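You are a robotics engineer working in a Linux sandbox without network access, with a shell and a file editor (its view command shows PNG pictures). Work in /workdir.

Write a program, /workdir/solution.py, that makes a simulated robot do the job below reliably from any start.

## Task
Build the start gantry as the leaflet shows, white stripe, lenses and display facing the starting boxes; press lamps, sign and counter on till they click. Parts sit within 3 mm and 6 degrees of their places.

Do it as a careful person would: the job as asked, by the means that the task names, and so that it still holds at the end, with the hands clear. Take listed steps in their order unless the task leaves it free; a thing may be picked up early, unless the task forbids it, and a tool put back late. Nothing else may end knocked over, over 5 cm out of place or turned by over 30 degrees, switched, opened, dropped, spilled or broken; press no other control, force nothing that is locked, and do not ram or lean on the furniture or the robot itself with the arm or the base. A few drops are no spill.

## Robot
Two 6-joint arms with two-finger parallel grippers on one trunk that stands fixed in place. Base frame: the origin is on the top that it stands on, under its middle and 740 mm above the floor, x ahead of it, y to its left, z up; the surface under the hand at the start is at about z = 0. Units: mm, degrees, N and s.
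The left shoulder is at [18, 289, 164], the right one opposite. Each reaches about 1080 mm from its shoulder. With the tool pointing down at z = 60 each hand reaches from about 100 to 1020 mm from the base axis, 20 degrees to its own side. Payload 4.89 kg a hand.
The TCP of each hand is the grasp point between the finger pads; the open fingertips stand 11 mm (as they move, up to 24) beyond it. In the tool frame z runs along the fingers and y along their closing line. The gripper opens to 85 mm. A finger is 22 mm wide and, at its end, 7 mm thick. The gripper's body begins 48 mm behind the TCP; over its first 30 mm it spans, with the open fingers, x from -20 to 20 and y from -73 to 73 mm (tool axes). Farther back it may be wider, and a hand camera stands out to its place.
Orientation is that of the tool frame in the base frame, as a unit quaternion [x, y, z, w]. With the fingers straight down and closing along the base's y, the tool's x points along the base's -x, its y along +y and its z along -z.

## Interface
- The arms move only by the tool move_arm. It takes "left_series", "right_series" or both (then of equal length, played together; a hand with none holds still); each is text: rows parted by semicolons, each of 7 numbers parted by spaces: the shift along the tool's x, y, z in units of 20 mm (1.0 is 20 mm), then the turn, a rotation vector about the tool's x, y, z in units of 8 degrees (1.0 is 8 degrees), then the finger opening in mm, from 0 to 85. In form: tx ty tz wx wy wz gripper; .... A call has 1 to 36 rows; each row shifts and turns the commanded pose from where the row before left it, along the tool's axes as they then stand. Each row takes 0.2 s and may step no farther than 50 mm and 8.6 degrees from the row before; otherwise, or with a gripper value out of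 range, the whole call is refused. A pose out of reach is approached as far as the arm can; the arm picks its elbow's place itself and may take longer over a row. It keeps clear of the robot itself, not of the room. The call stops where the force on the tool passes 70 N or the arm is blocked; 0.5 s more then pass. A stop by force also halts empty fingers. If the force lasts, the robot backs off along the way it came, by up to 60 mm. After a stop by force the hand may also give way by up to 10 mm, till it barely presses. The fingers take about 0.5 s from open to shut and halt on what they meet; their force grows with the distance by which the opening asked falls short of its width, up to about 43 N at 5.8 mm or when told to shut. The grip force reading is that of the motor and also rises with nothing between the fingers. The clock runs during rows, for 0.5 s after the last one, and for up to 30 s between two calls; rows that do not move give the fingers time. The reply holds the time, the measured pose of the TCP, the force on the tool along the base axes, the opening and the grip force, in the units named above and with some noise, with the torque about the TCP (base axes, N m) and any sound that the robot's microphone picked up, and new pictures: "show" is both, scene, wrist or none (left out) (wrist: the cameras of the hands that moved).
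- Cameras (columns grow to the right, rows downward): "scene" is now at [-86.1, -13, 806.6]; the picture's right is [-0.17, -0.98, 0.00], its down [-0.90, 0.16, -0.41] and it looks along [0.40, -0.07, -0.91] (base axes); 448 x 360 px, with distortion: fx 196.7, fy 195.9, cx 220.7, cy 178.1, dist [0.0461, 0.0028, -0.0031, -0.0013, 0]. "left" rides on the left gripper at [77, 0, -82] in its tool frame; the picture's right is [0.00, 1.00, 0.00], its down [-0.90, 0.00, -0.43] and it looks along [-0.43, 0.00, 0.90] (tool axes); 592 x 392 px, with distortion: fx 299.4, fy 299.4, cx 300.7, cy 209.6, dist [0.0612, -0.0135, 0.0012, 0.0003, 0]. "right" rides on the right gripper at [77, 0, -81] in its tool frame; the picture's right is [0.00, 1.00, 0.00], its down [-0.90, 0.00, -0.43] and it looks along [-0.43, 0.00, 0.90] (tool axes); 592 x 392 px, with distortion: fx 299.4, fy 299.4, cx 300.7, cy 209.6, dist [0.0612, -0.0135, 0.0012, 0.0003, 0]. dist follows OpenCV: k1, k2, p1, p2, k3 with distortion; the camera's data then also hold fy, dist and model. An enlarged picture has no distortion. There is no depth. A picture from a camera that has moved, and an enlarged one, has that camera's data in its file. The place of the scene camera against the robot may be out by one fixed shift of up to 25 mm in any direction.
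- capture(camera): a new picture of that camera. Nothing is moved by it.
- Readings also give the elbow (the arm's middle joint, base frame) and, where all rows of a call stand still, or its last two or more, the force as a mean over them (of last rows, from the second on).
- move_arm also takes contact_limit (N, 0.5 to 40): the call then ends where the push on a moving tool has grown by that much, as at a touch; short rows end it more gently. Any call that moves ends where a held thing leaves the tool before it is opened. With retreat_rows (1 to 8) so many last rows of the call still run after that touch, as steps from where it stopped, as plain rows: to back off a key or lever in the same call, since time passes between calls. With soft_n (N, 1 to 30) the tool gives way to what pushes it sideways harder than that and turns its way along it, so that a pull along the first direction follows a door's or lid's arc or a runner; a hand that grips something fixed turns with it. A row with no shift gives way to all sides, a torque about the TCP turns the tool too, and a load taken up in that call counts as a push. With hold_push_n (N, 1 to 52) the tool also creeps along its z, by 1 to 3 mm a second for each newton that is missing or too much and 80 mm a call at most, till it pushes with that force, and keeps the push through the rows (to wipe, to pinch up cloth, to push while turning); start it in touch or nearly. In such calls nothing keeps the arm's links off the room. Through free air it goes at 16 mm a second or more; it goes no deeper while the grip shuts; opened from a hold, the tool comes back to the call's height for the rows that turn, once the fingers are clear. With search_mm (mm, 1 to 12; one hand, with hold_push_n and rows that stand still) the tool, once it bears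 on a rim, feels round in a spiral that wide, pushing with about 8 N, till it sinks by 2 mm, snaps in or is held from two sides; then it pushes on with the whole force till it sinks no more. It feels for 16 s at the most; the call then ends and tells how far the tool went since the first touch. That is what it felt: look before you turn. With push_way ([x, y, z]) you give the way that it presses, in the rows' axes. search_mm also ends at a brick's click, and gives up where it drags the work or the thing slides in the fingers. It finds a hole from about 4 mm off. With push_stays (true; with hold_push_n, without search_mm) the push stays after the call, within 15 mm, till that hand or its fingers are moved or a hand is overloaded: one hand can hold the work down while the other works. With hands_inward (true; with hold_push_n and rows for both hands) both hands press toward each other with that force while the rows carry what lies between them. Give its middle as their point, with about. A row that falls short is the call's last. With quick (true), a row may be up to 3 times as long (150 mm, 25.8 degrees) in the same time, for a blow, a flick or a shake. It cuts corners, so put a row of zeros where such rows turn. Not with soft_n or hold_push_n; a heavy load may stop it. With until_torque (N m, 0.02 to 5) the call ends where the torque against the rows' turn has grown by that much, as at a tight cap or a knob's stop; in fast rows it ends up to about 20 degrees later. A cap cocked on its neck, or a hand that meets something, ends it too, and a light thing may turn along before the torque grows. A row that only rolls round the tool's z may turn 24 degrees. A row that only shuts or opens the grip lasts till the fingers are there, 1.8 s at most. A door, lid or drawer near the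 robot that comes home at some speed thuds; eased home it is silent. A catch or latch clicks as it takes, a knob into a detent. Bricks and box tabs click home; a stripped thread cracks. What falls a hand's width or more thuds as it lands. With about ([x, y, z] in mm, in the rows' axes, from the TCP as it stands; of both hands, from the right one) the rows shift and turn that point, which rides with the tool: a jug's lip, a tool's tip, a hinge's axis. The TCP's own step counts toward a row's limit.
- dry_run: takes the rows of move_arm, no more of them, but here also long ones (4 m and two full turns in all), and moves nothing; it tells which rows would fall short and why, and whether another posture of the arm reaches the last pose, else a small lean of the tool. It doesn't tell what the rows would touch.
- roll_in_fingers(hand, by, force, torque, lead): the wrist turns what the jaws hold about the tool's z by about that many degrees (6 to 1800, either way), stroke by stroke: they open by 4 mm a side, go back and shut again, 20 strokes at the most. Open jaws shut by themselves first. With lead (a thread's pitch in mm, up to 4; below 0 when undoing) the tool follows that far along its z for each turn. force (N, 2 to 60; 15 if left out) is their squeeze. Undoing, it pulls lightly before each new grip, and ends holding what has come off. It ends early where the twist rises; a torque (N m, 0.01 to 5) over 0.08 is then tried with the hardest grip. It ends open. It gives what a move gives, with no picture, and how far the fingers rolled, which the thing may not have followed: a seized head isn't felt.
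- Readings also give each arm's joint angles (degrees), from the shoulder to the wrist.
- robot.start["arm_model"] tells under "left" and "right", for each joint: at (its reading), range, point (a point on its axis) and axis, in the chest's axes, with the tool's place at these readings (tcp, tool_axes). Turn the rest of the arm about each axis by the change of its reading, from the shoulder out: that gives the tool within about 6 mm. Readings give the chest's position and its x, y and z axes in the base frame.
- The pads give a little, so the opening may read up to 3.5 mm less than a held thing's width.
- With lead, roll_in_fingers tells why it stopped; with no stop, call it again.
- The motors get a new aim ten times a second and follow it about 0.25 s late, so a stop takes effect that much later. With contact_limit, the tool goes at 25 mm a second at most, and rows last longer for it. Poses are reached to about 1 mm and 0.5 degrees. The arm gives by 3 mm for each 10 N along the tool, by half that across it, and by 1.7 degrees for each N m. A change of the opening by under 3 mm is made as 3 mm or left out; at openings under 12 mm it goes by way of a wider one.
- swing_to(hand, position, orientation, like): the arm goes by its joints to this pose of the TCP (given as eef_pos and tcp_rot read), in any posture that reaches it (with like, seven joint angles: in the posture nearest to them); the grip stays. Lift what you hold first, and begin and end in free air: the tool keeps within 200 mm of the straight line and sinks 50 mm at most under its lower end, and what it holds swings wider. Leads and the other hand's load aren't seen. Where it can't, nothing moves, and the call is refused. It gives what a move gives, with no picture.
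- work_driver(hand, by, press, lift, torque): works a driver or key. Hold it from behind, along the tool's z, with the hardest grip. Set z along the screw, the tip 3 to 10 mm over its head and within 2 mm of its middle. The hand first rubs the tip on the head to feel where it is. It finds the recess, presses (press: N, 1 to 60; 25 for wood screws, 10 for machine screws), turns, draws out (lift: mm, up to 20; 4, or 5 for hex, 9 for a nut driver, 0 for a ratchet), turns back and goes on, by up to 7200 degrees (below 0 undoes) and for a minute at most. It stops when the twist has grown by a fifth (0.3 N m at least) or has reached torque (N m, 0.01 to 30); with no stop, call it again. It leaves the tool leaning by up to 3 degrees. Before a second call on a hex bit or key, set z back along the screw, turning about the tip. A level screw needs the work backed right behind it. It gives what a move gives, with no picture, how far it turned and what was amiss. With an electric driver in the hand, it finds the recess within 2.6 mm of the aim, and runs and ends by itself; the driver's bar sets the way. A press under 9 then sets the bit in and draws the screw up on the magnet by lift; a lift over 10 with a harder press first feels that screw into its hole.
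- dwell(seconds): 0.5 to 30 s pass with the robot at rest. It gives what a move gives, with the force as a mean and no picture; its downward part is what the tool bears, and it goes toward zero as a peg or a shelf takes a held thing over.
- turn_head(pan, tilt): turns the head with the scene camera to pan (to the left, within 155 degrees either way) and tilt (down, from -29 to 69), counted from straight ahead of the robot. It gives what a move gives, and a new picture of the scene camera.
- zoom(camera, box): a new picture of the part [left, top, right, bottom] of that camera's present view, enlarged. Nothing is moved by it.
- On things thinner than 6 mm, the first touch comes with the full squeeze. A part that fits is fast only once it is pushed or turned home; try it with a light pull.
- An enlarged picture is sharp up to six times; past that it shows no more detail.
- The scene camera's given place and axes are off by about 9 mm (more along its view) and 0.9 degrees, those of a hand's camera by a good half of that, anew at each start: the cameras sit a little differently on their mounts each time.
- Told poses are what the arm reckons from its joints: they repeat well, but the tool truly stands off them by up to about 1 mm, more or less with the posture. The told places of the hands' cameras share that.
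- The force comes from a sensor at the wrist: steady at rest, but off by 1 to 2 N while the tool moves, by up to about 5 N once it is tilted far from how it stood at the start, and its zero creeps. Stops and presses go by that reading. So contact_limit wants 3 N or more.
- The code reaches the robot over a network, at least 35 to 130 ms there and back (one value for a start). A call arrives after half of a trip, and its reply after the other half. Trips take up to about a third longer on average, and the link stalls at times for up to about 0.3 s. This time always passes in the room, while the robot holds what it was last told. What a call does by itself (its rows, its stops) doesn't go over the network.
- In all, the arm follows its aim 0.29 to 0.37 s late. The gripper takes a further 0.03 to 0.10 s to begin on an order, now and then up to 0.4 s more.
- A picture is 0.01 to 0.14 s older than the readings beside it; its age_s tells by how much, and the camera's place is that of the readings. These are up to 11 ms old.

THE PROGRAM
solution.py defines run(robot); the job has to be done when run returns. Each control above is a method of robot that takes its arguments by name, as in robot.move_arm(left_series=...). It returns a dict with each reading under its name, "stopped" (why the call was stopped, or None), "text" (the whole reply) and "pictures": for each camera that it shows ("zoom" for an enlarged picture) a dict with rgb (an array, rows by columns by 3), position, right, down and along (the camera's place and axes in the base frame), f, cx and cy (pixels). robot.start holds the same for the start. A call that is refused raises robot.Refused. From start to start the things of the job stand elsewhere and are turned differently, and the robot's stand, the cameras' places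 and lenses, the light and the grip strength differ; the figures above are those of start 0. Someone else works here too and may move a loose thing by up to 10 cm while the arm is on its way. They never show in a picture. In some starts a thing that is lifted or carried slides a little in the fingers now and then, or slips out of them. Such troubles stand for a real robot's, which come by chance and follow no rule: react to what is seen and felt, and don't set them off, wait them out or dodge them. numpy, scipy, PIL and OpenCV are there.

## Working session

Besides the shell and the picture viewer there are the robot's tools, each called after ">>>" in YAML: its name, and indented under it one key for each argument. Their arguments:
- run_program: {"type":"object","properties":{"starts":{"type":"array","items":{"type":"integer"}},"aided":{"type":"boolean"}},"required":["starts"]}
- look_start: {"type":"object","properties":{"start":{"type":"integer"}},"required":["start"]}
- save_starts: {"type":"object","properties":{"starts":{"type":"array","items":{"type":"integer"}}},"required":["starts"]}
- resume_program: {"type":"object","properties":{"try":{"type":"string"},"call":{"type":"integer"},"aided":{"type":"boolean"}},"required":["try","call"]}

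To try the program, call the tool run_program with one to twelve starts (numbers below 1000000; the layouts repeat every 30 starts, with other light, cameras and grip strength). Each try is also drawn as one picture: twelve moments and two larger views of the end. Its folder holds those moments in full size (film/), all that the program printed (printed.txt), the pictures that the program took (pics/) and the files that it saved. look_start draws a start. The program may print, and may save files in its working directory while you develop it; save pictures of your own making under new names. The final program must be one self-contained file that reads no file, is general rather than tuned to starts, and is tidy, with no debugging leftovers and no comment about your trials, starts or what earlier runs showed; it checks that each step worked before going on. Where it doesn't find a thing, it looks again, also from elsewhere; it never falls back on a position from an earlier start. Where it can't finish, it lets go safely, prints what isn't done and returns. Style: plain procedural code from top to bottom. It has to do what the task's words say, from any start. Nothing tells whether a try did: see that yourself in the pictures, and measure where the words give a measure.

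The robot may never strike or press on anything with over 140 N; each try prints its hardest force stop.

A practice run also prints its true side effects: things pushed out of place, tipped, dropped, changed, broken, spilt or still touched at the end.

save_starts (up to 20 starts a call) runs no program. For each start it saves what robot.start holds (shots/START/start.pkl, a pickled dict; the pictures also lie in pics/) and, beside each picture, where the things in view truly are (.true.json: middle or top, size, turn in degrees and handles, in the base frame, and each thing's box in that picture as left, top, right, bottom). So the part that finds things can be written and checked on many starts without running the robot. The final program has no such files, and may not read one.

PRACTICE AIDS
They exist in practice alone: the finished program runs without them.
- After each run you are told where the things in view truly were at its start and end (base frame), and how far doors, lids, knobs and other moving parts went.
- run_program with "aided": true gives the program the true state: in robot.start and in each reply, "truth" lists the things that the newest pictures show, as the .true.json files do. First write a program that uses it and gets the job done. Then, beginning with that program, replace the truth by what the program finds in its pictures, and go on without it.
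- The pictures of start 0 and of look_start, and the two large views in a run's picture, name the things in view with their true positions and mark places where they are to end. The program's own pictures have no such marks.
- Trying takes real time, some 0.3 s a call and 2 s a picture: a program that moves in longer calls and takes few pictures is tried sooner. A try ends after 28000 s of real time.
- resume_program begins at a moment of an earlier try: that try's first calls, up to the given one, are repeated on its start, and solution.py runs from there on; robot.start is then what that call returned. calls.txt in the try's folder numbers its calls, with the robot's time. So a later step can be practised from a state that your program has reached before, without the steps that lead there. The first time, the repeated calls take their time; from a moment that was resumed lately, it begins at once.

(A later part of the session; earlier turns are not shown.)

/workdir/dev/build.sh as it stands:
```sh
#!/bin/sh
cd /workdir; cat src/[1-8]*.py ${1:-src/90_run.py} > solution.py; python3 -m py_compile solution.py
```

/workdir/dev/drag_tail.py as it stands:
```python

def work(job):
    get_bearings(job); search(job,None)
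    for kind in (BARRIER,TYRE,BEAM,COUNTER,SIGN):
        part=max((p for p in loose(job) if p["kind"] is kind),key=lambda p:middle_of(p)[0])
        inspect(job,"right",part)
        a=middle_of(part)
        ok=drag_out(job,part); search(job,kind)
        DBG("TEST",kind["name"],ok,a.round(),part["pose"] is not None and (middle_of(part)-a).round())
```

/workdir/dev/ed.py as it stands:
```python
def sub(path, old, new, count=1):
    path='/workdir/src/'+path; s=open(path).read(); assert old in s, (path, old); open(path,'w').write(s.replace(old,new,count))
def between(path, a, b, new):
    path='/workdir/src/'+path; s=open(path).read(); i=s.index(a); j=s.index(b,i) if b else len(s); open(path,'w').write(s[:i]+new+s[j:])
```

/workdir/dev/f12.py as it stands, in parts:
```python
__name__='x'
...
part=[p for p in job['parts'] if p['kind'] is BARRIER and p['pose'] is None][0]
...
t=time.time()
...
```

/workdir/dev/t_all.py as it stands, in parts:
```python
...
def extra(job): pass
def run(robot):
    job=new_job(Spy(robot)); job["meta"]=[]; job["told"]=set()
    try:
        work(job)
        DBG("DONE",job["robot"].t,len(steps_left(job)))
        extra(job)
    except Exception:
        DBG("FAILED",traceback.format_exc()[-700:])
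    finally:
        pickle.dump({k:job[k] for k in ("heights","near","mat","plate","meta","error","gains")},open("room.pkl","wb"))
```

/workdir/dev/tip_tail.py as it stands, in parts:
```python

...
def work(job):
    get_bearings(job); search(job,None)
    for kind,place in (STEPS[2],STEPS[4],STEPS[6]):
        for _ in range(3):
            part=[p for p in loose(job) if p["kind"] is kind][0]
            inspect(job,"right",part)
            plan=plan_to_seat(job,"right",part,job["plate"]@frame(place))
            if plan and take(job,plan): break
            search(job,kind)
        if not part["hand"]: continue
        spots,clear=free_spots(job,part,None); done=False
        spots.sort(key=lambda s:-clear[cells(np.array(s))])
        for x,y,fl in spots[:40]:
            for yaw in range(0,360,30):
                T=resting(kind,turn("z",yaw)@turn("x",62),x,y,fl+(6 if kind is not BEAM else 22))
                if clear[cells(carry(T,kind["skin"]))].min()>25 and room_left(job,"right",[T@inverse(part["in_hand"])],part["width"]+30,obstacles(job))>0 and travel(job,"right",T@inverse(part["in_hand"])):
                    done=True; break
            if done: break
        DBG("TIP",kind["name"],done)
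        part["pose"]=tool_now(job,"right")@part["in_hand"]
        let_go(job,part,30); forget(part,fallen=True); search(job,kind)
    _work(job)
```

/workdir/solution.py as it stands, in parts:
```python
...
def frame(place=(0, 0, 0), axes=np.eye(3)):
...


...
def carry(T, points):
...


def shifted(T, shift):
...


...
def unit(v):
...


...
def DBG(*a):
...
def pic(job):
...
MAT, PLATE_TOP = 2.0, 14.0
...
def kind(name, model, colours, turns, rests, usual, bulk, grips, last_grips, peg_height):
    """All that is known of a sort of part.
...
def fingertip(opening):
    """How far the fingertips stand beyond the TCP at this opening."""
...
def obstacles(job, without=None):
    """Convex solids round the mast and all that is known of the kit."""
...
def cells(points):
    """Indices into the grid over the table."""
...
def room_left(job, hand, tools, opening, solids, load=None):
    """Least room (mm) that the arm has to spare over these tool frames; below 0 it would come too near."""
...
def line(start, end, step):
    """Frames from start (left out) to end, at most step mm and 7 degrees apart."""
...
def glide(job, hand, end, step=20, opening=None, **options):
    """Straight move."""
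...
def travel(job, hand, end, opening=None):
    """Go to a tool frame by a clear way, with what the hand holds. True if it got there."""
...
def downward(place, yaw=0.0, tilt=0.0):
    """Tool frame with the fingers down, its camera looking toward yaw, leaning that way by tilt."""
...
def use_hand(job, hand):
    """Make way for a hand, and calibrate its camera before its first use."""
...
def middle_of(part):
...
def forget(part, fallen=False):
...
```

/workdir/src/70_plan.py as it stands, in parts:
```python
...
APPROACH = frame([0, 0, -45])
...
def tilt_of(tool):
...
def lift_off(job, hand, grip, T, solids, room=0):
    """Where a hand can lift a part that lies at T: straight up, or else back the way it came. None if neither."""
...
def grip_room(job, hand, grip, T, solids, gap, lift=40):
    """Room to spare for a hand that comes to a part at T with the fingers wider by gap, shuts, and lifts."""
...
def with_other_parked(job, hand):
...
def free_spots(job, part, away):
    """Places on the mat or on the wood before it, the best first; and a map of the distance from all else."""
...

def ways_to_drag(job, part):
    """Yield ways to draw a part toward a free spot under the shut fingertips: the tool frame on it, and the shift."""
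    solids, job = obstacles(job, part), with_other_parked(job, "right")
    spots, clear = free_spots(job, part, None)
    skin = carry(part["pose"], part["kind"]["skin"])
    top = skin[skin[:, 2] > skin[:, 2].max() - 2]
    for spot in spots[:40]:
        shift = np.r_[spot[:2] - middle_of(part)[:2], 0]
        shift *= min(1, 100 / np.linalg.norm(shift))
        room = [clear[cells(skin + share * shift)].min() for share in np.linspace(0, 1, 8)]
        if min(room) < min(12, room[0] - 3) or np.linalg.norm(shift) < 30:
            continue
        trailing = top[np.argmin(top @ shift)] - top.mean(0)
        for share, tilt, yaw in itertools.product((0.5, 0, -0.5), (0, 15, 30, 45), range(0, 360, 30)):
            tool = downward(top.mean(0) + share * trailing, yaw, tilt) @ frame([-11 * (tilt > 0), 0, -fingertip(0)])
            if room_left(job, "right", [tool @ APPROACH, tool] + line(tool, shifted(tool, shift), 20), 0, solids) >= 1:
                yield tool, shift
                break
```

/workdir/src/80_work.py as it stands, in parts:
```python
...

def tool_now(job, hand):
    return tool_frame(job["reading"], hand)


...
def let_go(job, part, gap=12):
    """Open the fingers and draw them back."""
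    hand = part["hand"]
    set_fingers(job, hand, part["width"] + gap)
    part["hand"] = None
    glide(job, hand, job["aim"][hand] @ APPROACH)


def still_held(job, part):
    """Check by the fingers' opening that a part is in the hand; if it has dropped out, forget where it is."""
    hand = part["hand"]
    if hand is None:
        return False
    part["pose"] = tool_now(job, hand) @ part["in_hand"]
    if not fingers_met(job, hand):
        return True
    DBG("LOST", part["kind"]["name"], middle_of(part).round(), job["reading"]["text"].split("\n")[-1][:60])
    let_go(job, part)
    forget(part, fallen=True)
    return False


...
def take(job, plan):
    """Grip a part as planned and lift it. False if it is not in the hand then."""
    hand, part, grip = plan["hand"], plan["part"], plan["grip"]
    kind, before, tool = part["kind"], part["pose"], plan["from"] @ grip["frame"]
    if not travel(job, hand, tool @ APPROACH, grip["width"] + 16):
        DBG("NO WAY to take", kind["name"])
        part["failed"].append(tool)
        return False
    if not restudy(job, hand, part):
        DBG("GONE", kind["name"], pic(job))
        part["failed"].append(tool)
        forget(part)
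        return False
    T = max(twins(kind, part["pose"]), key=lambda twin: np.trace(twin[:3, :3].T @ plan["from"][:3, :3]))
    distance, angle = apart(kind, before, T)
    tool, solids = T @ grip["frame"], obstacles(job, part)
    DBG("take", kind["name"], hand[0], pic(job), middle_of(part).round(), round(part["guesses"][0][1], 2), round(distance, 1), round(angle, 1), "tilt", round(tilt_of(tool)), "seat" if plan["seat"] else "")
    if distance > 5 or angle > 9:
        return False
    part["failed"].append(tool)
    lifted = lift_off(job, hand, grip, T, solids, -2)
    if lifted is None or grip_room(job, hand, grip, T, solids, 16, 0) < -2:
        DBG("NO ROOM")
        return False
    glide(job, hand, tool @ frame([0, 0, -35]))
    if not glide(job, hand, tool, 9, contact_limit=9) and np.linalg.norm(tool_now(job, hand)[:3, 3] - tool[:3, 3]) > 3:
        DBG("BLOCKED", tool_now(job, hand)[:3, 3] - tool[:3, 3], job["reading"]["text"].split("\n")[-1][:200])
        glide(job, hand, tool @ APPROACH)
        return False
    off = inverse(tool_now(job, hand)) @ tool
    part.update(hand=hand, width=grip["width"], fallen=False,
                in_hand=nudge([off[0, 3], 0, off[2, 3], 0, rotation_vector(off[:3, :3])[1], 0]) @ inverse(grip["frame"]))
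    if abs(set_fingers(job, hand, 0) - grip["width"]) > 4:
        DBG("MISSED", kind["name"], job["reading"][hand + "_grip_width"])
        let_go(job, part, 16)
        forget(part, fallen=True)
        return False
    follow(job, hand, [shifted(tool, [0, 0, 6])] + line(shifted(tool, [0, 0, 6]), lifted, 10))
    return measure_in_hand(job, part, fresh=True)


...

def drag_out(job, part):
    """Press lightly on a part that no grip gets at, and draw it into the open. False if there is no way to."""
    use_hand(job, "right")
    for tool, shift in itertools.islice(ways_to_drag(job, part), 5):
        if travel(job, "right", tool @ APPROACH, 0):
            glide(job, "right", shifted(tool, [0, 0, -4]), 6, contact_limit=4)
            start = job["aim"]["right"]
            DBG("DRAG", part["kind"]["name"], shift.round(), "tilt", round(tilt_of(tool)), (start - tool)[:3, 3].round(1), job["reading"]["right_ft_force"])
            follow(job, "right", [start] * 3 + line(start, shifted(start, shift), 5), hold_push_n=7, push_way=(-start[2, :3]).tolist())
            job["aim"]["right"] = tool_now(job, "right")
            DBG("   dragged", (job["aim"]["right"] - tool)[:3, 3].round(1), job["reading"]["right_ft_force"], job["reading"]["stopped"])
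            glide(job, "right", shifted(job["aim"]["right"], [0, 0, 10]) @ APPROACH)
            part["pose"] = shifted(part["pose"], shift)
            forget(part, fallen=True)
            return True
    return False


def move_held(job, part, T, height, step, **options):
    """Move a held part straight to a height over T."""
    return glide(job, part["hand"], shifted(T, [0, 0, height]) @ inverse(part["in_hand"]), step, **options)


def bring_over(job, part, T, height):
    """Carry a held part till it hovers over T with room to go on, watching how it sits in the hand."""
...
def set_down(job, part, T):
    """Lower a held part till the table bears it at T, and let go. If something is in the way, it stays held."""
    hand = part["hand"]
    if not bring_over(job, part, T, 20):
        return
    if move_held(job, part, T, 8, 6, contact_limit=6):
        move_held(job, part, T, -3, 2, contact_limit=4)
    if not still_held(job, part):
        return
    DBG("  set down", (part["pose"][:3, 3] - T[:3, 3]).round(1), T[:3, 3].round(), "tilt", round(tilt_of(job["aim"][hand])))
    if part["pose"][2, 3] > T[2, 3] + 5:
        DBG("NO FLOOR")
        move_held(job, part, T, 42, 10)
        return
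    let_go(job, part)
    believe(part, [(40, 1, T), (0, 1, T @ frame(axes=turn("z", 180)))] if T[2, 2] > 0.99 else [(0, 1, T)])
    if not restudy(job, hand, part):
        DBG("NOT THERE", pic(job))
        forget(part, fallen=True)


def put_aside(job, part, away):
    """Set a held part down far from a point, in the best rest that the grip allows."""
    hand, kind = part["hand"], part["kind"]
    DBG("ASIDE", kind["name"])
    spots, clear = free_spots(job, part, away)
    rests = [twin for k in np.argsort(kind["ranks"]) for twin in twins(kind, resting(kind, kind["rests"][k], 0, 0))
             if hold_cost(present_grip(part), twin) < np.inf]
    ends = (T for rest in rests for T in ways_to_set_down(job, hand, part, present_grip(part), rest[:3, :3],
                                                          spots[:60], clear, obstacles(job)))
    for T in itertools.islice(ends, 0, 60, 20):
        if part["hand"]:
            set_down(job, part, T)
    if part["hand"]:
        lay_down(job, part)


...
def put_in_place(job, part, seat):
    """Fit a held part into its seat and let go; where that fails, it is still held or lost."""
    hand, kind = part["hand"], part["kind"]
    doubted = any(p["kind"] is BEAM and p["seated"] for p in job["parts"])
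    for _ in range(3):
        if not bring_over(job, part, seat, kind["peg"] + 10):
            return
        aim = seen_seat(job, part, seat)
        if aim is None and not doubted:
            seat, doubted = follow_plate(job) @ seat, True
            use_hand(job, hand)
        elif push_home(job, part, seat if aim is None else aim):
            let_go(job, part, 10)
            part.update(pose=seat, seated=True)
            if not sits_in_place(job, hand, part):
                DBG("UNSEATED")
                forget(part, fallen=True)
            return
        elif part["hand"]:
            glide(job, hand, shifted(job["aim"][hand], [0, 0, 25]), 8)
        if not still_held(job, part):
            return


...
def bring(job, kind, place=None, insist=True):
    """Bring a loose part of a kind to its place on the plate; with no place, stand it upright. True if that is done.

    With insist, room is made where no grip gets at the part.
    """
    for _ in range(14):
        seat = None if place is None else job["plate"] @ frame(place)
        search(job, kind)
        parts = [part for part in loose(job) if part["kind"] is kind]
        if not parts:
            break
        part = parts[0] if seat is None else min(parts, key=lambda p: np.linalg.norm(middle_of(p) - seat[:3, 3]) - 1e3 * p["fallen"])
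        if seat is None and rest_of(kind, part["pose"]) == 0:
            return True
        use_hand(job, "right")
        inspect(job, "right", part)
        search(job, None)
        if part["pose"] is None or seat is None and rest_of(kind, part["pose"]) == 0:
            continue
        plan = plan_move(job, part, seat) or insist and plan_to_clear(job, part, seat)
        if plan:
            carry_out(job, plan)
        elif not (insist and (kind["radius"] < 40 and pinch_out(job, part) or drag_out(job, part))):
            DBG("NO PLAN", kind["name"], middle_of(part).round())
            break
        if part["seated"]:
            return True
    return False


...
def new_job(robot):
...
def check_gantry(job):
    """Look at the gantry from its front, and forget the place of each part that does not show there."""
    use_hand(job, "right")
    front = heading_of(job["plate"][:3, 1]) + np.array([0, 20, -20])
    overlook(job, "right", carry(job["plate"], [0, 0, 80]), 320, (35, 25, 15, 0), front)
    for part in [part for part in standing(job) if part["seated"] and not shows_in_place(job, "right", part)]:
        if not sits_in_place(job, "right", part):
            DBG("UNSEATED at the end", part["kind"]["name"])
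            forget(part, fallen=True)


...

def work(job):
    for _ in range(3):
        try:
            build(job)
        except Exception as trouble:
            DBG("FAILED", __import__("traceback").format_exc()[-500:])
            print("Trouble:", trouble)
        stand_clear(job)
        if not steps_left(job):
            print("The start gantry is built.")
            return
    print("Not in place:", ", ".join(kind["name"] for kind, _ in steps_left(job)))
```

```bash
cd /workdir; grep -n -A14 "LOST sign" runs/026_start32/log.txt | cut -c1-150; echo ...; sed -n '/take green lamp r #19/,$p' runs/026_start32/log.txt | grep -v -E "support|seated|lower|press"| cut -c1-170 | head -70
```

```text
60:LOST sign [ 359. -391.   89.] stopped in row 6 (right hand): the held thing left the tool;
61-  TRUTH #115 473s chequered sign [282.0, -362.0, 25.0] -33.0 35 off 99
62-  try #116 sign [ 500. -645.   29.] 0.51 [(-141, 0.3), (-178, 0.04), (-188, 0.03)]
63-  try #117 sign [ 277. -373.   29.] 0.5 [(-24, 0.42), (-74, 0.31), (-80, 0.27)]
64-  try #118 sign [ 516. -674.   24.] 0.44 [(-197, 0.01), (-222, 0.11), (-237, 0.05)]
65-  try #120 sign [ 560. -446.   29.] 0.55 [(-218, 0.11), (-244, 0.08), (-282, 0.17)]
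66-  try #121 sign [ 584. -464.   29.] 0.52 [(-169, 0.12), (-173, 0.13), (-224, 0.22)]
67-  try #122 sign [ 614. -489.   24.] 0.44 [(-138, 0.14), (-169, 0.17), (-179, 0.12)]
68-  try #123 sign [ 261. -362.   29.] 0.37 [(14, 0.53), (-106, 0.21), (-142, 0.08)]
69-  try #124 sign [ 283. -342.   29.] 0.35 [(22, 0.55), (-311, 0.39)]
70-  try #127 sign [ 260. -358.   29.] 0.56 [(118, 0.71), (67, 0.6), (-32, 0.44)]
71-spot sign [ 260. -358.   29.] 0.56 [(118, 0.71), (67, 0.6), (-32, 0.44)]
72-take lap counter r #130 [ 182. -543.    9.] 0.99 0.2 0.1 tilt 30 
73-  set down [ 0.2 -0.2 -0.3] [ 490. -424.   11.] tilt 30
74-take lap counter r #136 [ 490. -439.   11.] 0.98 0.1 1.1 tilt 45 
...
take green lamp r #193 [491. -20.  15.] 0.87 1.0 1.2 tilt 0 seat
  fallen #201 3 [(-1152, 0.19, 0)] [ 282.5 -362.3   24.9] [-0.19 -0.07  0.98]
  try #203 sign [ 275. -371.   24.] 0.59 [(59, 0.59), (-36, 0.34), (-47, 0.35)]
spot sign [ 275. -371.   24.] 0.59 [(59, 0.59), (-36, 0.34), (-47, 0.35)]
GONE sign #204
  try #206 sign [ 273. -373.   29.] 0.61 [(89, 0.68), (70, 0.65), (66, 0.69)]
spot sign [ 273. -373.   29.] 0.61 [(89, 0.68), (70, 0.65), (66, 0.69)]
  fallen #210 3 [(-349, 0.33, 1)] [ 297.5 -361.3   -6.3] [-0.49  0.87 -0.04]
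  try #212 sign [ 277. -371.   24.] 0.55 [(56, 0.59), (19, 0.58), (17, 0.57)]
spot sign [ 277. -371.   24.] 0.55 [(56, 0.59), (19, 0.58), (17, 0.57)]
DRAG sign [ 51. -86.   0.] tilt 0 [-0.1  0.1 -3.7] [-0.3, 0.3, -0.1]
   dragged [ 30.  -48.9 -33.2] [-1.3, 0.1, 4.2] stopped in row 16 (right hand): the force on the tool passed its limit at 70 N (the readings are from after the stop); the
  TRUTH #213 950s chequered sign [289.0, -352.0, 14.0] -41.0 86 off 99
  try #214 sign [ 289. -350.    8.] 0.56 [(1185, 0.99), (-34, 0.42), (-54, 0.34)]
spot sign [ 289. -350.    8.] 0.56 [(1185, 0.99), (-34, 0.42), (-54, 0.34)]
  fallen #218 3 [(3355, 0.98, 1)] [ 289.5 -351.7   12.7] [-0.09  0.99  0.07]
DRAG sign [-13.  99.   0.] tilt 15 [ 0.7 -1.4  1. ] [-0.7, 0.3, 1.2]
RESYNC 16.7 [-0.7, 0.1, 0.7]
   dragged [-12.5  98.5 -15.7] [-0.7, 0.1, 0.7] None
  TRUTH #219 1015s chequered sign [290.0, -334.0, 14.0] -49.0 85 off 99
  try #220 sign [ 290. -336.    8.] 0.56 [(966, 0.82), (625, 0.72)]
spot sign [ 290. -336.    8.] 0.56 [(966, 0.82), (625, 0.72)]
  fallen #224 3 [(3282, 0.94, 1)] [ 290.5 -333.6   12.8] [-0.08  0.99  0.1 ]
DRAG sign [-14.  99.   0.] tilt 15 [-0.6 -0.4 -0.7] [-0.9, 0.1, 2.1]
RESYNC 18.4 [-0.9, 0.3, 1.9]
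   dragged [-13.8  99.1 -19.1] [-0.9, 0.3, 1.9] None
  TRUTH #225 1080s chequered sign [290.0, -328.0, 14.0] -50.0 85 off 99
  try #226 sign [ 290. -329.    8.] 0.54 [(1540, 0.98), (605, 0.69)]
spot sign [ 290. -329.    8.] 0.54 [(1540, 0.98), (605, 0.69)]
  fallen #230 3 [(3273, 0.93, 1)] [ 290.5 -327.4   12.7] [-0.08  0.99  0.09]
DRAG sign [-14.  99.   0.] tilt 15 [-0.2 -0.2 -0.8] [-1.2, 0.2, 2.5]
RESYNC 17.8 [-1.1, 0.2, 1.0]
   dragged [-15.5  98.5 -18.6] [-1.1, 0.2, 1.0] None
  TRUTH #231 1145s chequered sign [289.0, -316.0, 14.0] -51.0 85 off 99
  try #232 sign [ 290. -318.    8.] 0.58 [(936, 0.82), (612, 0.68)]
spot sign [ 290. -318.    8.] 0.58 [(936, 0.82), (612, 0.68)]
  fallen #236 3 [(3259, 0.94, 1)] [ 290.2 -315.7   12.7] [-0.08  0.99  0.09]
take sign r #237 [ 290. -316.   13.] 0.87 0.1 0.3 tilt 10 
  in hand sign #239 0.99 [1.5 3.6] 54.1
  set down [ 0.2 -0.1 -0.3] [ 351. -519.   12.] tilt 23
take sign r #244 [ 371. -530.    8.] 0.99 0.6 1.4 tilt 57 
NO ROOM
take sign r #247 [ 371. -530.    8.] 0.99 0.3 1.3 tilt 57 
NO ROOM
take sign r #250 [ 371. -530.    8.] 0.99 0.4 1.2 tilt 57 
NO ROOM
take sign r #253 [ 371. -530.    8.] 0.98 0.2 1.1 tilt 57 
NO ROOM
take sign r #256 [ 371. -530.    8.] 0.99 0.1 1.3 tilt 57 
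NO ROOM
take sign r #259 [ 371. -530.    8.] 0.99 0.2 1.4 tilt 57 
NO ROOM
take sign r #262 [ 371. -529.    8.] 0.99 0.4 1.2 tilt 57 
NO ROOM
take sign r #265 [ 371. -530.    8.] 0.99 0.1 1.1 tilt 57 
NO ROOM
FAILED Traceback (most recent call last):
  File "solution.py", line 2049, in work
    build(job)
    ~~~~~^^^^^
  File "solution.py", line 2034, in build
    raise RuntimeError(f"a {kind['name']} could not be put in its place")
RuntimeError: a sign could not be put in its place

take sign r #268 [ 371. -530.    8.] 0.98 0.3 1.1 tilt 57 
  set down [0.2 0.1 0.2] [ 370. -530.    2.] tilt 46
take sign r #274 [ 370. -529.   24.] 0.94 0.4 0.2 tilt 0 seat
RIVAL lap counter #280 [(-36, 0.35), (117, 0.98), (117, 0.97)] [4.3 2. ]
take lap counter r #282 [ 490. -439.   18.] 0.93 1.3 0.2 tilt 0 seat
DONE 1379.1 0
```

```bash
cd /workdir; cat > /tmp/e.py <<'E'
exec(open('/workdir/dev/ed.py').read())
between('70_plan.py','def ways_to_drag',None,'''def ways_to_shove(job, part):
    """Yield ways to slide a part toward a free spot with the fingers shut: their tool frame at first, and the shift.

    The fingertips push it from behind; where they have no room there, they press on its top.
    """
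    everything, solids, job = obstacles(job), obstacles(job, part), with_other_parked(job, "right")
    spots, clear = free_spots(job, part, None)
    skin, middle = carry(part["pose"], part["kind"]["skin"]), middle_of(part)
    top = skin[skin[:, 2] > skin[:, 2].max() - 2] - [0, 0, 2]
    for from_behind, spot in itertools.product((True, False), spots[:40]):
        way = np.r_[spot[:2] - middle[:2], 0]
        shift = unit(way) * np.clip(np.linalg.norm(way), 50, 100)
        room = [clear[cells(skin + share * shift)].min() for share in np.linspace(0, 1, 8)]
        if min(room) < min(12, room[0] - 3):
            continue
        if from_behind:
            behind = ((skin - middle) @ unit(way)).min() - 18
            points = [[*(middle + behind * unit(way))[:2], max(MAT, skin[:, 2].min()) + 3]]
        else:
            points = [top.mean(0) + share * (top[np.argmin(top @ way)] - top.mean(0)) for share in (0.5, 0, -0.5)]
        for point, tilt, yaw in itertools.product(points, (0, 15, 30, 45), range(0, 360, 30)):
            tool = downward(point, yaw, tilt) @ frame([-11 * (tilt > 0), 0, -fingertip(0)])
            if (room_left(job, "right", line(tool @ APPROACH, tool, 15), 0, everything if from_behind else solids) >= 1
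                    and room_left(job, "right", line(tool, shifted(tool, shift), 20), 0, solids) >= 1):
                yield tool, shift
                break
''')
between('80_work.py','def drag_out','def move_held','''def shove_out(job, part):
    """Slide a part that no grip gets at into the open. False if there is no way to."""
    use_hand(job, "right")
    for tool, shift in itertools.islice(ways_to_shove(job, part), 5):
        if travel(job, "right", tool @ APPROACH, 0):
            glide(job, "right", tool, 6, contact_limit=14)
            DBG("SHOVE", part["kind"]["name"], shift.round(), "tilt", round(tilt_of(tool)), tool[:3, 3].round(), job["reading"]["right_ft_force"])
            glide(job, "right", shifted(job["aim"]["right"], shift), 6, contact_limit=12)
            DBG("   shoved", (job["aim"]["right"] - tool)[:3, 3].round(1), job["reading"]["right_ft_force"], job["reading"]["stopped"])
            glide(job, "right", shifted(job["aim"]["right"], [0, 0, 10] - 4 * unit(shift)) @ APPROACH)
            part["pose"] = shifted(part["pose"], shift / 2)
            forget(part, fallen=True)
            return True
    return False


''')
sub('80_work.py','or drag_out(job, part)','or shove_out(job, part)')
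between('80_work.py','''    tool, solids = T @ grip["frame"], obstacles(job, part)
    DBG("take"''','''    glide(job, hand, tool @ frame([0, 0, -35]))''','''    DBG("take", kind["name"], hand[0], pic(job), middle_of(part).round(), round(part["guesses"][0][1], 2), round(distance, 1), round(angle, 1), "tilt", round(tilt_of(tool)), "seat" if plan["seat"] else "")
    if distance > 5 or angle > 9:
        return False
    part["failed"].append(tool)
    solids, unturned = obstacles(job, part), shifted(plan["from"], (T @ grip["frame"] - tool)[:3, 3])
    for T in (T, unturned) if angle < 4 else (T,):
        lifted = lift_off(job, hand, grip, T, solids, -2)
        if lifted is not None and grip_room(job, hand, grip, T, solids, 16, 0) >= -2:
            break
    else:
        DBG("NO ROOM")
        return False
    tool = T @ grip["frame"]
''')
E
python /tmp/e.py; sed -i 's/ways_to_drag/ways_to_shove/' dev/f12.py; python dev/f12.py | tail -7; sed -i 's/drag_out/shove_out/' dev/drag_tail.py; sed -i 's/turn("x",62)/turn("x",82)/; s/for kind,place in (STEPS\[2\],STEPS\[4\],STEPS\[6\])/for kind,place in (STEPS[6],)/; s/6 if kind is not BEAM else 22/6 if kind is not BEAM else 75/' dev/tip_tail.py; cat src/[1-8]*.py dev/t_all.py dev/drag_tail.py > solution.py; python -c "import solution"
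```

```text
0.15444064140319824 [ 681.96 -620.95   52.93] [ 0.35  0.61 -0.71] [-98.31 -18.29   0.  ]
0.19486713409423828 [ 660.7  -620.25   54.5 ] [ 0.25  0.43 -0.87] [-99.99  -1.16   0.  ]
0.22078514099121094 [ 681.96 -620.95   52.93] [ 0.35  0.61 -0.71] [-99.51  -9.89   0.  ]
640 None
620 True
600 True
580 True
```

>>> run_program:
  starts: [39]
  aided: true

```text
start 39: the program ran to its end; ended at 214 s after 99 calls; force stops 1, the hardest at 70 N; side effects: none; picture: runs/027_start39/film.png
truly, at the start (base frame, mm): striped barrier middle [484.0, -413.0, 17.0], turned -34.0 degrees; tyre stack middle [472.0, -320.0, 17.0], turned 156.0 degrees; lattice tower middle [381.0, -181.0, 70.0], turned -60.0 degrees; striped barrier middle [613.0, -651.0, 15.0], turned 91.0 degrees; lattice tower middle [406.0, -614.0, 70.0], turned -65.0 degrees; blue gantry beam middle [177.0, -369.0, 15.0], turned -83.0 degrees; red start lamp middle [478.0, -129.0, 13.0], turned 85.0 degrees; yellow start lamp middle [146.0, -144.0, 11.0], turned -11.0 degrees; green start lamp middle [251.0, -291.0, 13.0], turned -145.0 degrees; chequered sign middle [260.0, -694.0, 8.0], turned -24.0 degrees; purple lap counter middle [251.0, -612.0, 11.0], turned 167.0 degrees; teal body shell middle [359.0, 90.0, 24.0], turned -93.0 degrees; red top deck middle [445.0, 200.0, 14.0], turned -90.0 degrees; deck rest middle [445.0, 200.0, 8.0], turned -90.0 degrees; car leaflet middle [664.0, 325.0, 133.0], turned -90.0 degrees; white-spoked kit wheel middle [313.0, 200.0, 19.0], turned 180.0 degrees
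truly, at the end (base frame, mm): striped barrier middle [484.0, -413.0, 17.0], turned -34.0 degrees; tyre stack middle [494.0, -285.0, 17.0], turned 152.0 degrees; lattice tower middle [381.0, -181.0, 70.0], turned -60.0 degrees; striped barrier middle [589.0, -620.0, 15.0], turned 118.0 degrees; tyre stack middle [158.0, -601.0, 15.0], turned 93.0 degrees; lattice tower middle [406.0, -614.0, 70.0], turned -65.0 degrees; blue gantry beam middle [162.0, -275.0, 14.0], turned -84.0 degrees; red start lamp middle [478.0, -129.0, 13.0], turned 85.0 degrees; yellow start lamp middle [142.0, -123.0, 11.0], turned 6.0 degrees; green start lamp middle [251.0, -291.0, 13.0], turned -145.0 degrees; chequered sign middle [257.0, -691.0, 8.0], turned -16.0 degrees; purple lap counter middle [298.0, -591.0, 11.0], turned 143.0 degrees; start plate middle [365.0, -375.0, 19.0], turned -90.0 degrees; kit chassis middle [355.0, 325.0, 70.0], turned -90.0 degrees
```

```bash
cd /workdir; grep -E "SHOVE|shoved|TEST|TRUTH|STOP" runs/027_start39/log.txt | cut -c1-200
```

```text
SHOVE barrier [-97.  25.   0.] tilt 30 [ 677. -671.   32.] [-1.0, 0.7, 0.9]
   shoved [-96.5  24.8  -0.1] [-0.2, 0.6, 0.1] None
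  TRUTH #32 99s striped barrier [589.0, -620.0, 15.0] 118.0 0 off 233
TEST barrier True [ 613. -652.   15.] [-23.  31.   0.]
SHOVE tyre stack [25. 43.  0.] tilt 0 [ 454. -351.   29.] [-0.2, -0.4, 0.7]
   shoved [25.5 43.  -0.1] [-0.3, -0.3, 0.3] None
  TRUTH #36 119s tyre stack [494.0, -285.0, 17.0] 152.0 0 off 461
TEST tyre stack True [ 472. -320.   17.] [23. 34. -0.]
  TRUTH #39 124s yellow start lamp [146.0, -144.0, 11.0] -11.0 90 off 99
SHOVE beam [-18.  98.   0.] tilt 30 [ 207. -525.   32.] [0.4, -1.0, 0.4]
   shoved [-17.8  98.5   0.1] [-0.3, -1.4, -0.1] None
  TRUTH #40 152s blue gantry beam [162.0, -275.0, 14.0] -84.0 0 off 99
  TRUTH #40 152s yellow start lamp [142.0, -123.0, 11.0] 6.0 90 off 99
TEST beam True [ 177. -369.   14.] [-15.  96.   0.]
SHOVE lap counter [59. 23.  0.] tilt 15 [ 203. -626.   31.] [-0.1, -0.2, 0.7]
   shoved [59.3 22.6 -0.1] [-0.2, -0.2, 0.7] None
  TRUTH #46 192s purple lap counter [298.0, -591.0, 11.0] 143.0 90 off 99
TEST lap counter True [ 251. -613.   11.] [47. 21.  0.]
SHOVE sign [-11.  49.   0.] tilt 0 [ 271. -746.   29.] [-0.2, 0.4, 0.6]
   shoved [-5.9 30.3  1.9] [-0.3, -0.2, 1.0] stopped in row 8 (right hand): the force on the tool passed its limit at 70 N (the readings are from after the stop); the commanded pose is now the measure
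  TRUTH #50 211s chequered sign [257.0, -691.0, 8.0] -16.0 101 off 99
TEST sign True [ 260. -695.    7.] [-3.  3.  0.]
```

```bash
cd /workdir; cat > /tmp/e.py <<'E'
exec(open('/workdir/dev/ed.py').read())
between('70_plan.py','''        if from_behind:
''','''        else:
            points = [top''','''        if from_behind:
            ahead, height = (skin - middle) @ unit(way), max(MAT, skin[:, 2].min()) + 3
            steep = skin[ahead < ahead.min() + 6, 2].max() > height + 6
            points = [[*(middle + (ahead.min() - 18) * unit(way))[:2], height]] if steep else []
''')
E
python /tmp/e.py; cat src/[1-8]*.py dev/t_all.py dev/tip_tail.py > solution.py; python -c "import solution"
```

```text
(no output)
```

>>> run_program:
  starts: [31,33]
  aided: true

```text
start 31: the program ran to its end; ended at 1023 s after 570 calls; force stops 0; side effects: none; picture: runs/028_start31/film.png
truly, at the start (base frame, mm): striped barrier middle [398.0, 191.0, 17.0], turned -30.0 degrees; tyre stack middle [473.0, -128.0, 17.0], turned -2.0 degrees; lattice tower middle [455.0, 100.0, 70.0], turned -55.0 degrees; striped barrier middle [559.0, -460.0, 16.0], turned -149.0 degrees; tyre stack middle [312.0, -404.0, 17.0], turned 67.0 degrees; lattice tower middle [449.0, -450.0, 70.0], turned -102.0 degrees; blue gantry beam middle [153.0, -221.0, 15.0], turned -61.0 degrees; red start lamp middle [481.0, -30.0, 13.0], turned -160.0 degrees; yellow start lamp middle [315.0, 121.0, 13.0], turned -63.0 degrees; green start lamp middle [349.0, 37.0, 13.0], turned 90.0 degrees; purple lap counter middle [479.0, -312.0, 11.0], turned -100.0 degrees; gantry leaflet middle [664.0, -175.0, 133.0], turned -90.0 degrees; teal body shell middle [359.0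, 290.0, 24.0], turned -93.0 degrees; start plate middle [365.0, -175.0, 19.0], turned -90.0 degrees
truly, at the end (base frame, mm): striped barrier middle [365.0, -77.0, 29.0], turned -90.0 degrees; tyre stack middle [329.0, -47.0, 29.0], turned 57.0 degrees; lattice tower middle [393.0, -47.0, 82.0], turned -90.0 degrees; striped barrier middle [365.0, -273.0, 29.0], turned -90.0 degrees; tyre stack middle [329.0, -303.0, 29.0], turned 179.0 degrees; lattice tower middle [393.0, -303.0, 82.0], turned -90.0 degrees; blue gantry beam middle [393.0, -174.0, 148.0], turned -90.0 degrees; red start lamp middle [391.0, -140.0, 168.0], turned -91.0 degrees; yellow start lamp middle [391.0, -174.0, 168.0], turned -90.0 degrees; green start lamp middle [391.0, -208.0, 168.0], turned -91.0 degrees; chequered sign middle [393.0, -89.0, 177.0], turned -90.0 degrees; purple lap counter middle [393.0, -259.0, 170.0], turned -90.0 degrees
The start gantry is built.

start 33: the program ran to its end; ended at 4931 s after 1660 calls; force stops 0; side effects: none; picture: runs/028_start33/film.png
truly, at the start (base frame, mm): striped barrier middle [582.0, 93.0, 16.0], turned -43.0 degrees; tyre stack middle [363.0, 18.0, 17.0], turned -163.0 degrees; lattice tower middle [457.0, 75.0, 70.0], turned -122.0 degrees; striped barrier middle [258.0, -385.0, 17.0], turned -3.0 degrees; lattice tower middle [477.0, -412.0, 70.0], turned -108.0 degrees; blue gantry beam middle [124.0, -186.0, 15.0], turned 148.0 degrees; red start lamp middle [259.0, -45.0, 13.0], turned 50.0 degrees; yellow start lamp middle [485.0, -42.0, 13.0], turned -42.0 degrees; green start lamp middle [284.0, 37.0, 13.0], turned -99.0 degrees; chequered sign middle [373.0, -416.0, 8.0], turned -62.0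 degrees; purple lap counter middle [470.0, -173.0, 11.0], turned -75.0 degrees; gantry leaflet middle [664.0, -175.0, 133.0], turned -90.0 degrees; start plate middle [365.0, -175.0, 19.0], turned -90.0 degrees; teal body shell middle [359.0, 290.0, 24.0], turned -93.0 degrees
truly, at the end (base frame, mm): striped barrier middle [365.0, -77.0, 29.0], turned 90.0 degrees; tyre stack middle [329.0, -47.0, 29.0], turned -118.0 degrees; lattice tower middle [393.0, -47.0, 82.0], turned -90.0 degrees; striped barrier middle [365.0, -273.0, 29.0], turned -90.0 degrees; tyre stack middle [329.0, -303.0, 29.0], turned -13.0 degrees; lattice tower middle [393.0, -303.0, 82.0], turned -90.0 degrees; blue gantry beam middle [153.0, 50.0, 12.0], turned 73.0 degrees; red start lamp middle [370.0, 70.0, 16.0], turned -149.0 degrees; yellow start lamp middle [490.0, -20.0, 16.0], turned 179.0 degrees; green start lamp middle [281.0, 100.0, 16.0], turned -58.0 degrees; chequered sign middle [250.0, 10.0, 25.0], turned 0.0 degrees; purple lap counter middle [371.0, -410.0, 18.0], turned -150.0 degrees
Trouble: a beam could not be put in its place
Trouble: a beam could not be put in its place
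Trouble: a beam could not be put in its place
Not in place: beam, red lamp, yellow lamp, green lamp, sign, lap counter
```

```bash
cd /workdir; for s in 31 33; do echo == $s; grep -E -A1 "beam|DONE|FAILED|LOST|NO " runs/028_start$s/log.txt | grep -v -E "^--|support|seated|lower|press" | cut -c1-150 | head -40; done
```

```text
== 31
spot beam [ 151. -219.   16.] 0.73 [(528, 0.9)]
spot red lamp [481. -29.  16.] 0.79 [(199, 0.95), (57, 0.83), (-24, 0.42)]
take beam r #31 [ 152. -221.   14.] 0.87 1.2 0.0 tilt 15 seat
TIP beam True
  TRUTH #33 102s blue gantry beam [271.0, 33.0, 14.0] 85.0 90 off 99
  try #35 beam [272.  48.  14.] 0.5 [(510, 0.79), (508, 0.79)]
spot beam [272.  48.  14.] 0.5 [(510, 0.79), (508, 0.79)]
take barrier r #38 [397. 191.  17.] 0.82 0.9 0.2 tilt 0 seat
  try #92 beam [271.  36.  14.] 0.56 [(525, 0.83), (516, 0.82)]
spot beam [271.  36.  14.] 0.56 [(525, 0.83), (516, 0.82)]
take yellow lamp r #93 [313. 122.  13.] 0.97 1.0 1.1 tilt 16 
  try #112 beam [271.  36.  14.] 0.6 [(528, 0.81), (510, 0.79), (433, 0.71)]
spot beam [271.  36.  14.] 0.6 [(528, 0.81), (510, 0.79), (433, 0.71)]
take green lamp r #113 [351.  36.  13.] 0.91 2.7 2.5 tilt 29 
NO PLAN sign [ 240. -415.    8.]
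take lap counter r #121 [ 476. -312.   11.] 0.78 2.1 0.7 tilt 29 
  try #157 beam [271.  35.  14.] 0.62 [(504, 0.81), (476, 0.78)]
spot beam [271.  35.  14.] 0.62 [(504, 0.81), (476, 0.78)]
GONE beam #158
  try #161 beam [271.  35.  14.] 0.61 [(599, 0.84), (554, 0.83)]
spot beam [271.  35.  14.] 0.61 [(599, 0.84), (554, 0.83)]
  try #166 beam [271.  36.  14.] 0.6 [(503, 0.82), (487, 0.79)]
spot beam [271.  36.  14.] 0.6 [(503, 0.82), (487, 0.79)]
take beam r #167 [273.  53.  14.] 0.76 0.5 0.3 tilt 45 
  TRUTH #168 723s blue gantry beam [271.0, 33.0, 54.0] 86.0 90 off 19
  TRUTH #169 732s blue gantry beam [250.0, 39.0, 181.0] -55.0 89 off 19
  set down [ 0.4  0.7 -3.3] [238.  47. 142.] tilt 45
  TRUTH #171 743s blue gantry beam [390.0, 135.0, 16.0] -130.0 0 off 99
  try #172 beam [390. 134.  16.] 0.41 [(212, 0.79), (209, 0.79), (170, 0.72)]
spot beam [390. 134.  16.] 0.41 [(212, 0.79), (209, 0.79), (170, 0.72)]
  fallen #176 3 [(1565, 0.83, 0)] [388.8 136.2  13.8] [-0.   -0.01  1.  ]
take beam r #177 [389. 136.  14.] 0.91 0.4 0.1 tilt 1 seat
RIVAL red lamp #184 [(-24, 0.42), (25, 0.59), (118, 0.91), (56, 0.69)] [6.2 2.6]
DONE 1022.6 0
== 33
spot beam [ 125. -185.   16.] 0.68 [(665, 0.84)]
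spot red lamp [258. -46.  16.] 0.91 [(166, 0.92), (63, 0.86), (9, 0.53)]
take beam r #34 [ 124. -186.   14.] 0.88 0.6 0.0 tilt 15 seat
TIP beam True
  TRUTH #36 104s blue gantry beam [159.0, 44.0, 12.0] 77.0 143 off 99
  try #37 beam [159.  44.  16.] 0.81 [(-34, 0.43), (-40, 0.41), (-70, 0.41)]
  try #42 beam [156.  44.  16.] 0.77 [(-13, 0.55), (-58, 0.53), (-61, 0.38)]
  try #44 beam [152.  45.  14.] 0.32 [(-8, 0.55), (-39, 0.48)]
  try #50 beam [155.  45.  16.] 0.76 [(147, 0.81), (-33, 0.43), (-41, 0.43)]
spot beam [155.  45.  16.] 0.76 [(147, 0.81), (-33, 0.43), (-41, 0.43)]
take barrier r #53 [582.  93.  15.] 0.67 0.2 0.6 tilt 3 seat
SHOVE beam [  7. -50.   0.] tilt 45 [148. 198.  30.] [-0.7, 0.4, 3.1]
   shoved [  6.5 -49.4  -0.1] [-0.5, 0.2, 2.9] None
  try #140 beam [160.  43.  16.] 0.82 [(-36, 0.42), (-41, 0.41), (-64, 0.43)]
  try #145 beam [158.  45.  16.] 0.78 [(-11, 0.55), (-63, 0.37), (-66, 0.46)]
  try #147 beam [152.  46.  14.] 0.32 [(44, 0.65), (-41, 0.46)]
spot beam [152.  46.  14.] 0.32 [(44, 0.65), (-41, 0.46)]
  fallen #151 3 [(910, 0.93, 3)] [159.2  44.4  11.6] [ 0.   0.6 -0.8]
SHOVE beam [-32. -38.   0.] tilt 0 [255. 158.  29.] [1.8, 0.7, 0.7]
   shoved [-32.2 -37.7   0.1] [1.2, 0.2, 0.9] None
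  try #153 beam [158.  43.  16.] 0.81 [(-52, 0.37), (-54, 0.44), (-54, 0.44)]
  try #158 beam [157.  44.  16.] 0.78 [(-9, 0.55), (-13, 0.55), (-45, 0.41)]
  try #160 beam [152.  46.  14.] 0.32 [(-1, 0.58), (-32, 0.5)]
  try #166 beam [153.  40.  16.] 0.77 [(-11, 0.48), (-47, 0.43), (-47, 0.43)]
  try #171 beam [158.  61.  16.] 0.74 [(87, 0.68), (83, 0.67), (-42, 0.43)]
spot beam [158.  61.  16.] 0.74 [(87, 0.68), (83, 0.67), (-42, 0.43)]
  fallen #175 3 [(-159, 0.5, 3)] [158.5  50.3  11.2] [ 0.    0.36 -0.93]
  try #177 beam [159.  44.  16.] 0.8 [(-37, 0.41), (-58, 0.36), (-70, 0.41)]
  try #182 beam [158.  45.  16.] 0.78 [(-1, 0.56), (-47, 0.41), (-79, 0.43)]
  try #184 beam [153.  45.  14.] 0.32 [(12, 0.6), (-38, 0.45)]
  try #190 beam [161.  50.  16.] 0.8 [(-65, 0.35), (-76, 0.41), (-76, 0.41)]
  try #195 beam [157.  44.  16.] 0.78 [(-1, 0.56), (-55, 0.39), (-84, 0.42)]
  try #197 beam [152.  45.  14.] 0.31 [(28, 0.6), (-35, 0.48)]
spot beam [152.  45.  14.] 0.31 [(28, 0.6), (-35, 0.48)]
  fallen #201 3 [(911, 0.93, 3)] [159.3  44.8  11.8] [ 0.   0.6 -0.8]
SHOVE beam [-32. -38.   0.] tilt 0 [255. 159.  29.] [1.3, 0.8, 1.2]
   shoved [-32.2 -37.8  -0.1] [1.4, 0.3, 0.6] None
  try #203 beam [159.  45.  16.] 0.81 [(-51, 0.38), (-56, 0.44), (-56, 0.44)]
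  try #208 beam [156.  44.  16.] 0.77 [(2, 0.59), (-63, 0.38), (-80, 0.38)]
  try #210 beam [152.  46.  14.] 0.32 [(-10, 0.55), (-32, 0.43)]
```

```bash
cd /workdir; cat > /tmp/e.py <<'E'
exec(open('/workdir/dev/ed.py').read())
f='80_work.py'
sub(f,'move_held(job, part, T, -3, 2, contact_limit=4)','move_held(job, part, T, -3 - kind["radius"] / 7, 2, contact_limit=4)')
sub(f,'''    hand = part["hand"]
    if not bring_over(job, part, T, 20):
        return
''','''    hand, kind = part["hand"], part["kind"]
    if not bring_over(job, part, T, 20):
        return
''')
sub(f,'''def tool_now(job, hand):''','''def tell(part, news):
    print(f"The {part['kind']['name']} {news}.")


def tool_now(job, hand):''')
sub(f,'''    let_go(job, part)
    forget(part, fallen=True)
    return False
''','''    tell(part, "slipped out of the fingers")
    let_go(job, part)
    forget(part, fallen=True)
    return False
''')
sub(f,'''        DBG("GONE", kind["name"], pic(job))
''','''        DBG("GONE", kind["name"], pic(job))
        tell(part, "is not where it was seen")
''')
sub(f,'''        DBG("MISSED", kind["name"], job["reading"][hand + "_grip_width"])
''','''        DBG("MISSED", kind["name"], job["reading"][hand + "_grip_width"])
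        tell(part, "was missed by the fingers")
''')
sub(f,'''                DBG("UNSEATED")
''','''                DBG("UNSEATED")
                tell(part, "does not show in its place")
''')
sub(f,'''            DBG("UNSEATED at the end", part["kind"]["name"])
''','''            DBG("UNSEATED at the end", part["kind"]["name"])
            tell(part, "no longer shows in its place")
''')
sub(f,'''    if part["hand"]:
        put_aside(job, part, plan["to"][:3, 3])''','''    if part["hand"]:
        tell(part, "is put aside for a new grip")
        put_aside(job, part, plan["to"][:3, 3])''')
E
python /tmp/e.py; cat > src/90_run.py <<'E'


def run(robot):
    work(new_job(robot))
E
cat > dev/final.py <<'E'
import glob,re,subprocess
src=''.join(open(f).read() for f in sorted(glob.glob('/workdir/src/[0-8]*.py')) if '11_dbg' not in f)
src=re.sub(r'    def note\(what\):\n.*\n\n','',src)
src=''.join(l for l in src.splitlines(True) if not re.match(r'\s*(if .*: )?(DBG|note)\(',l))
src=src.replace('def work(job):\n','def run(robot):\n    job = new_job(robot)\n')
assert 'DBG' not in src and 'pic(' not in src
open('/workdir/solution.py','w').write(src)
subprocess.run(['python3','-m','py_compile','/workdir/solution.py'],check=True)
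E
sh dev/build.sh dev/t_all.py
```

```text
(no output)
```

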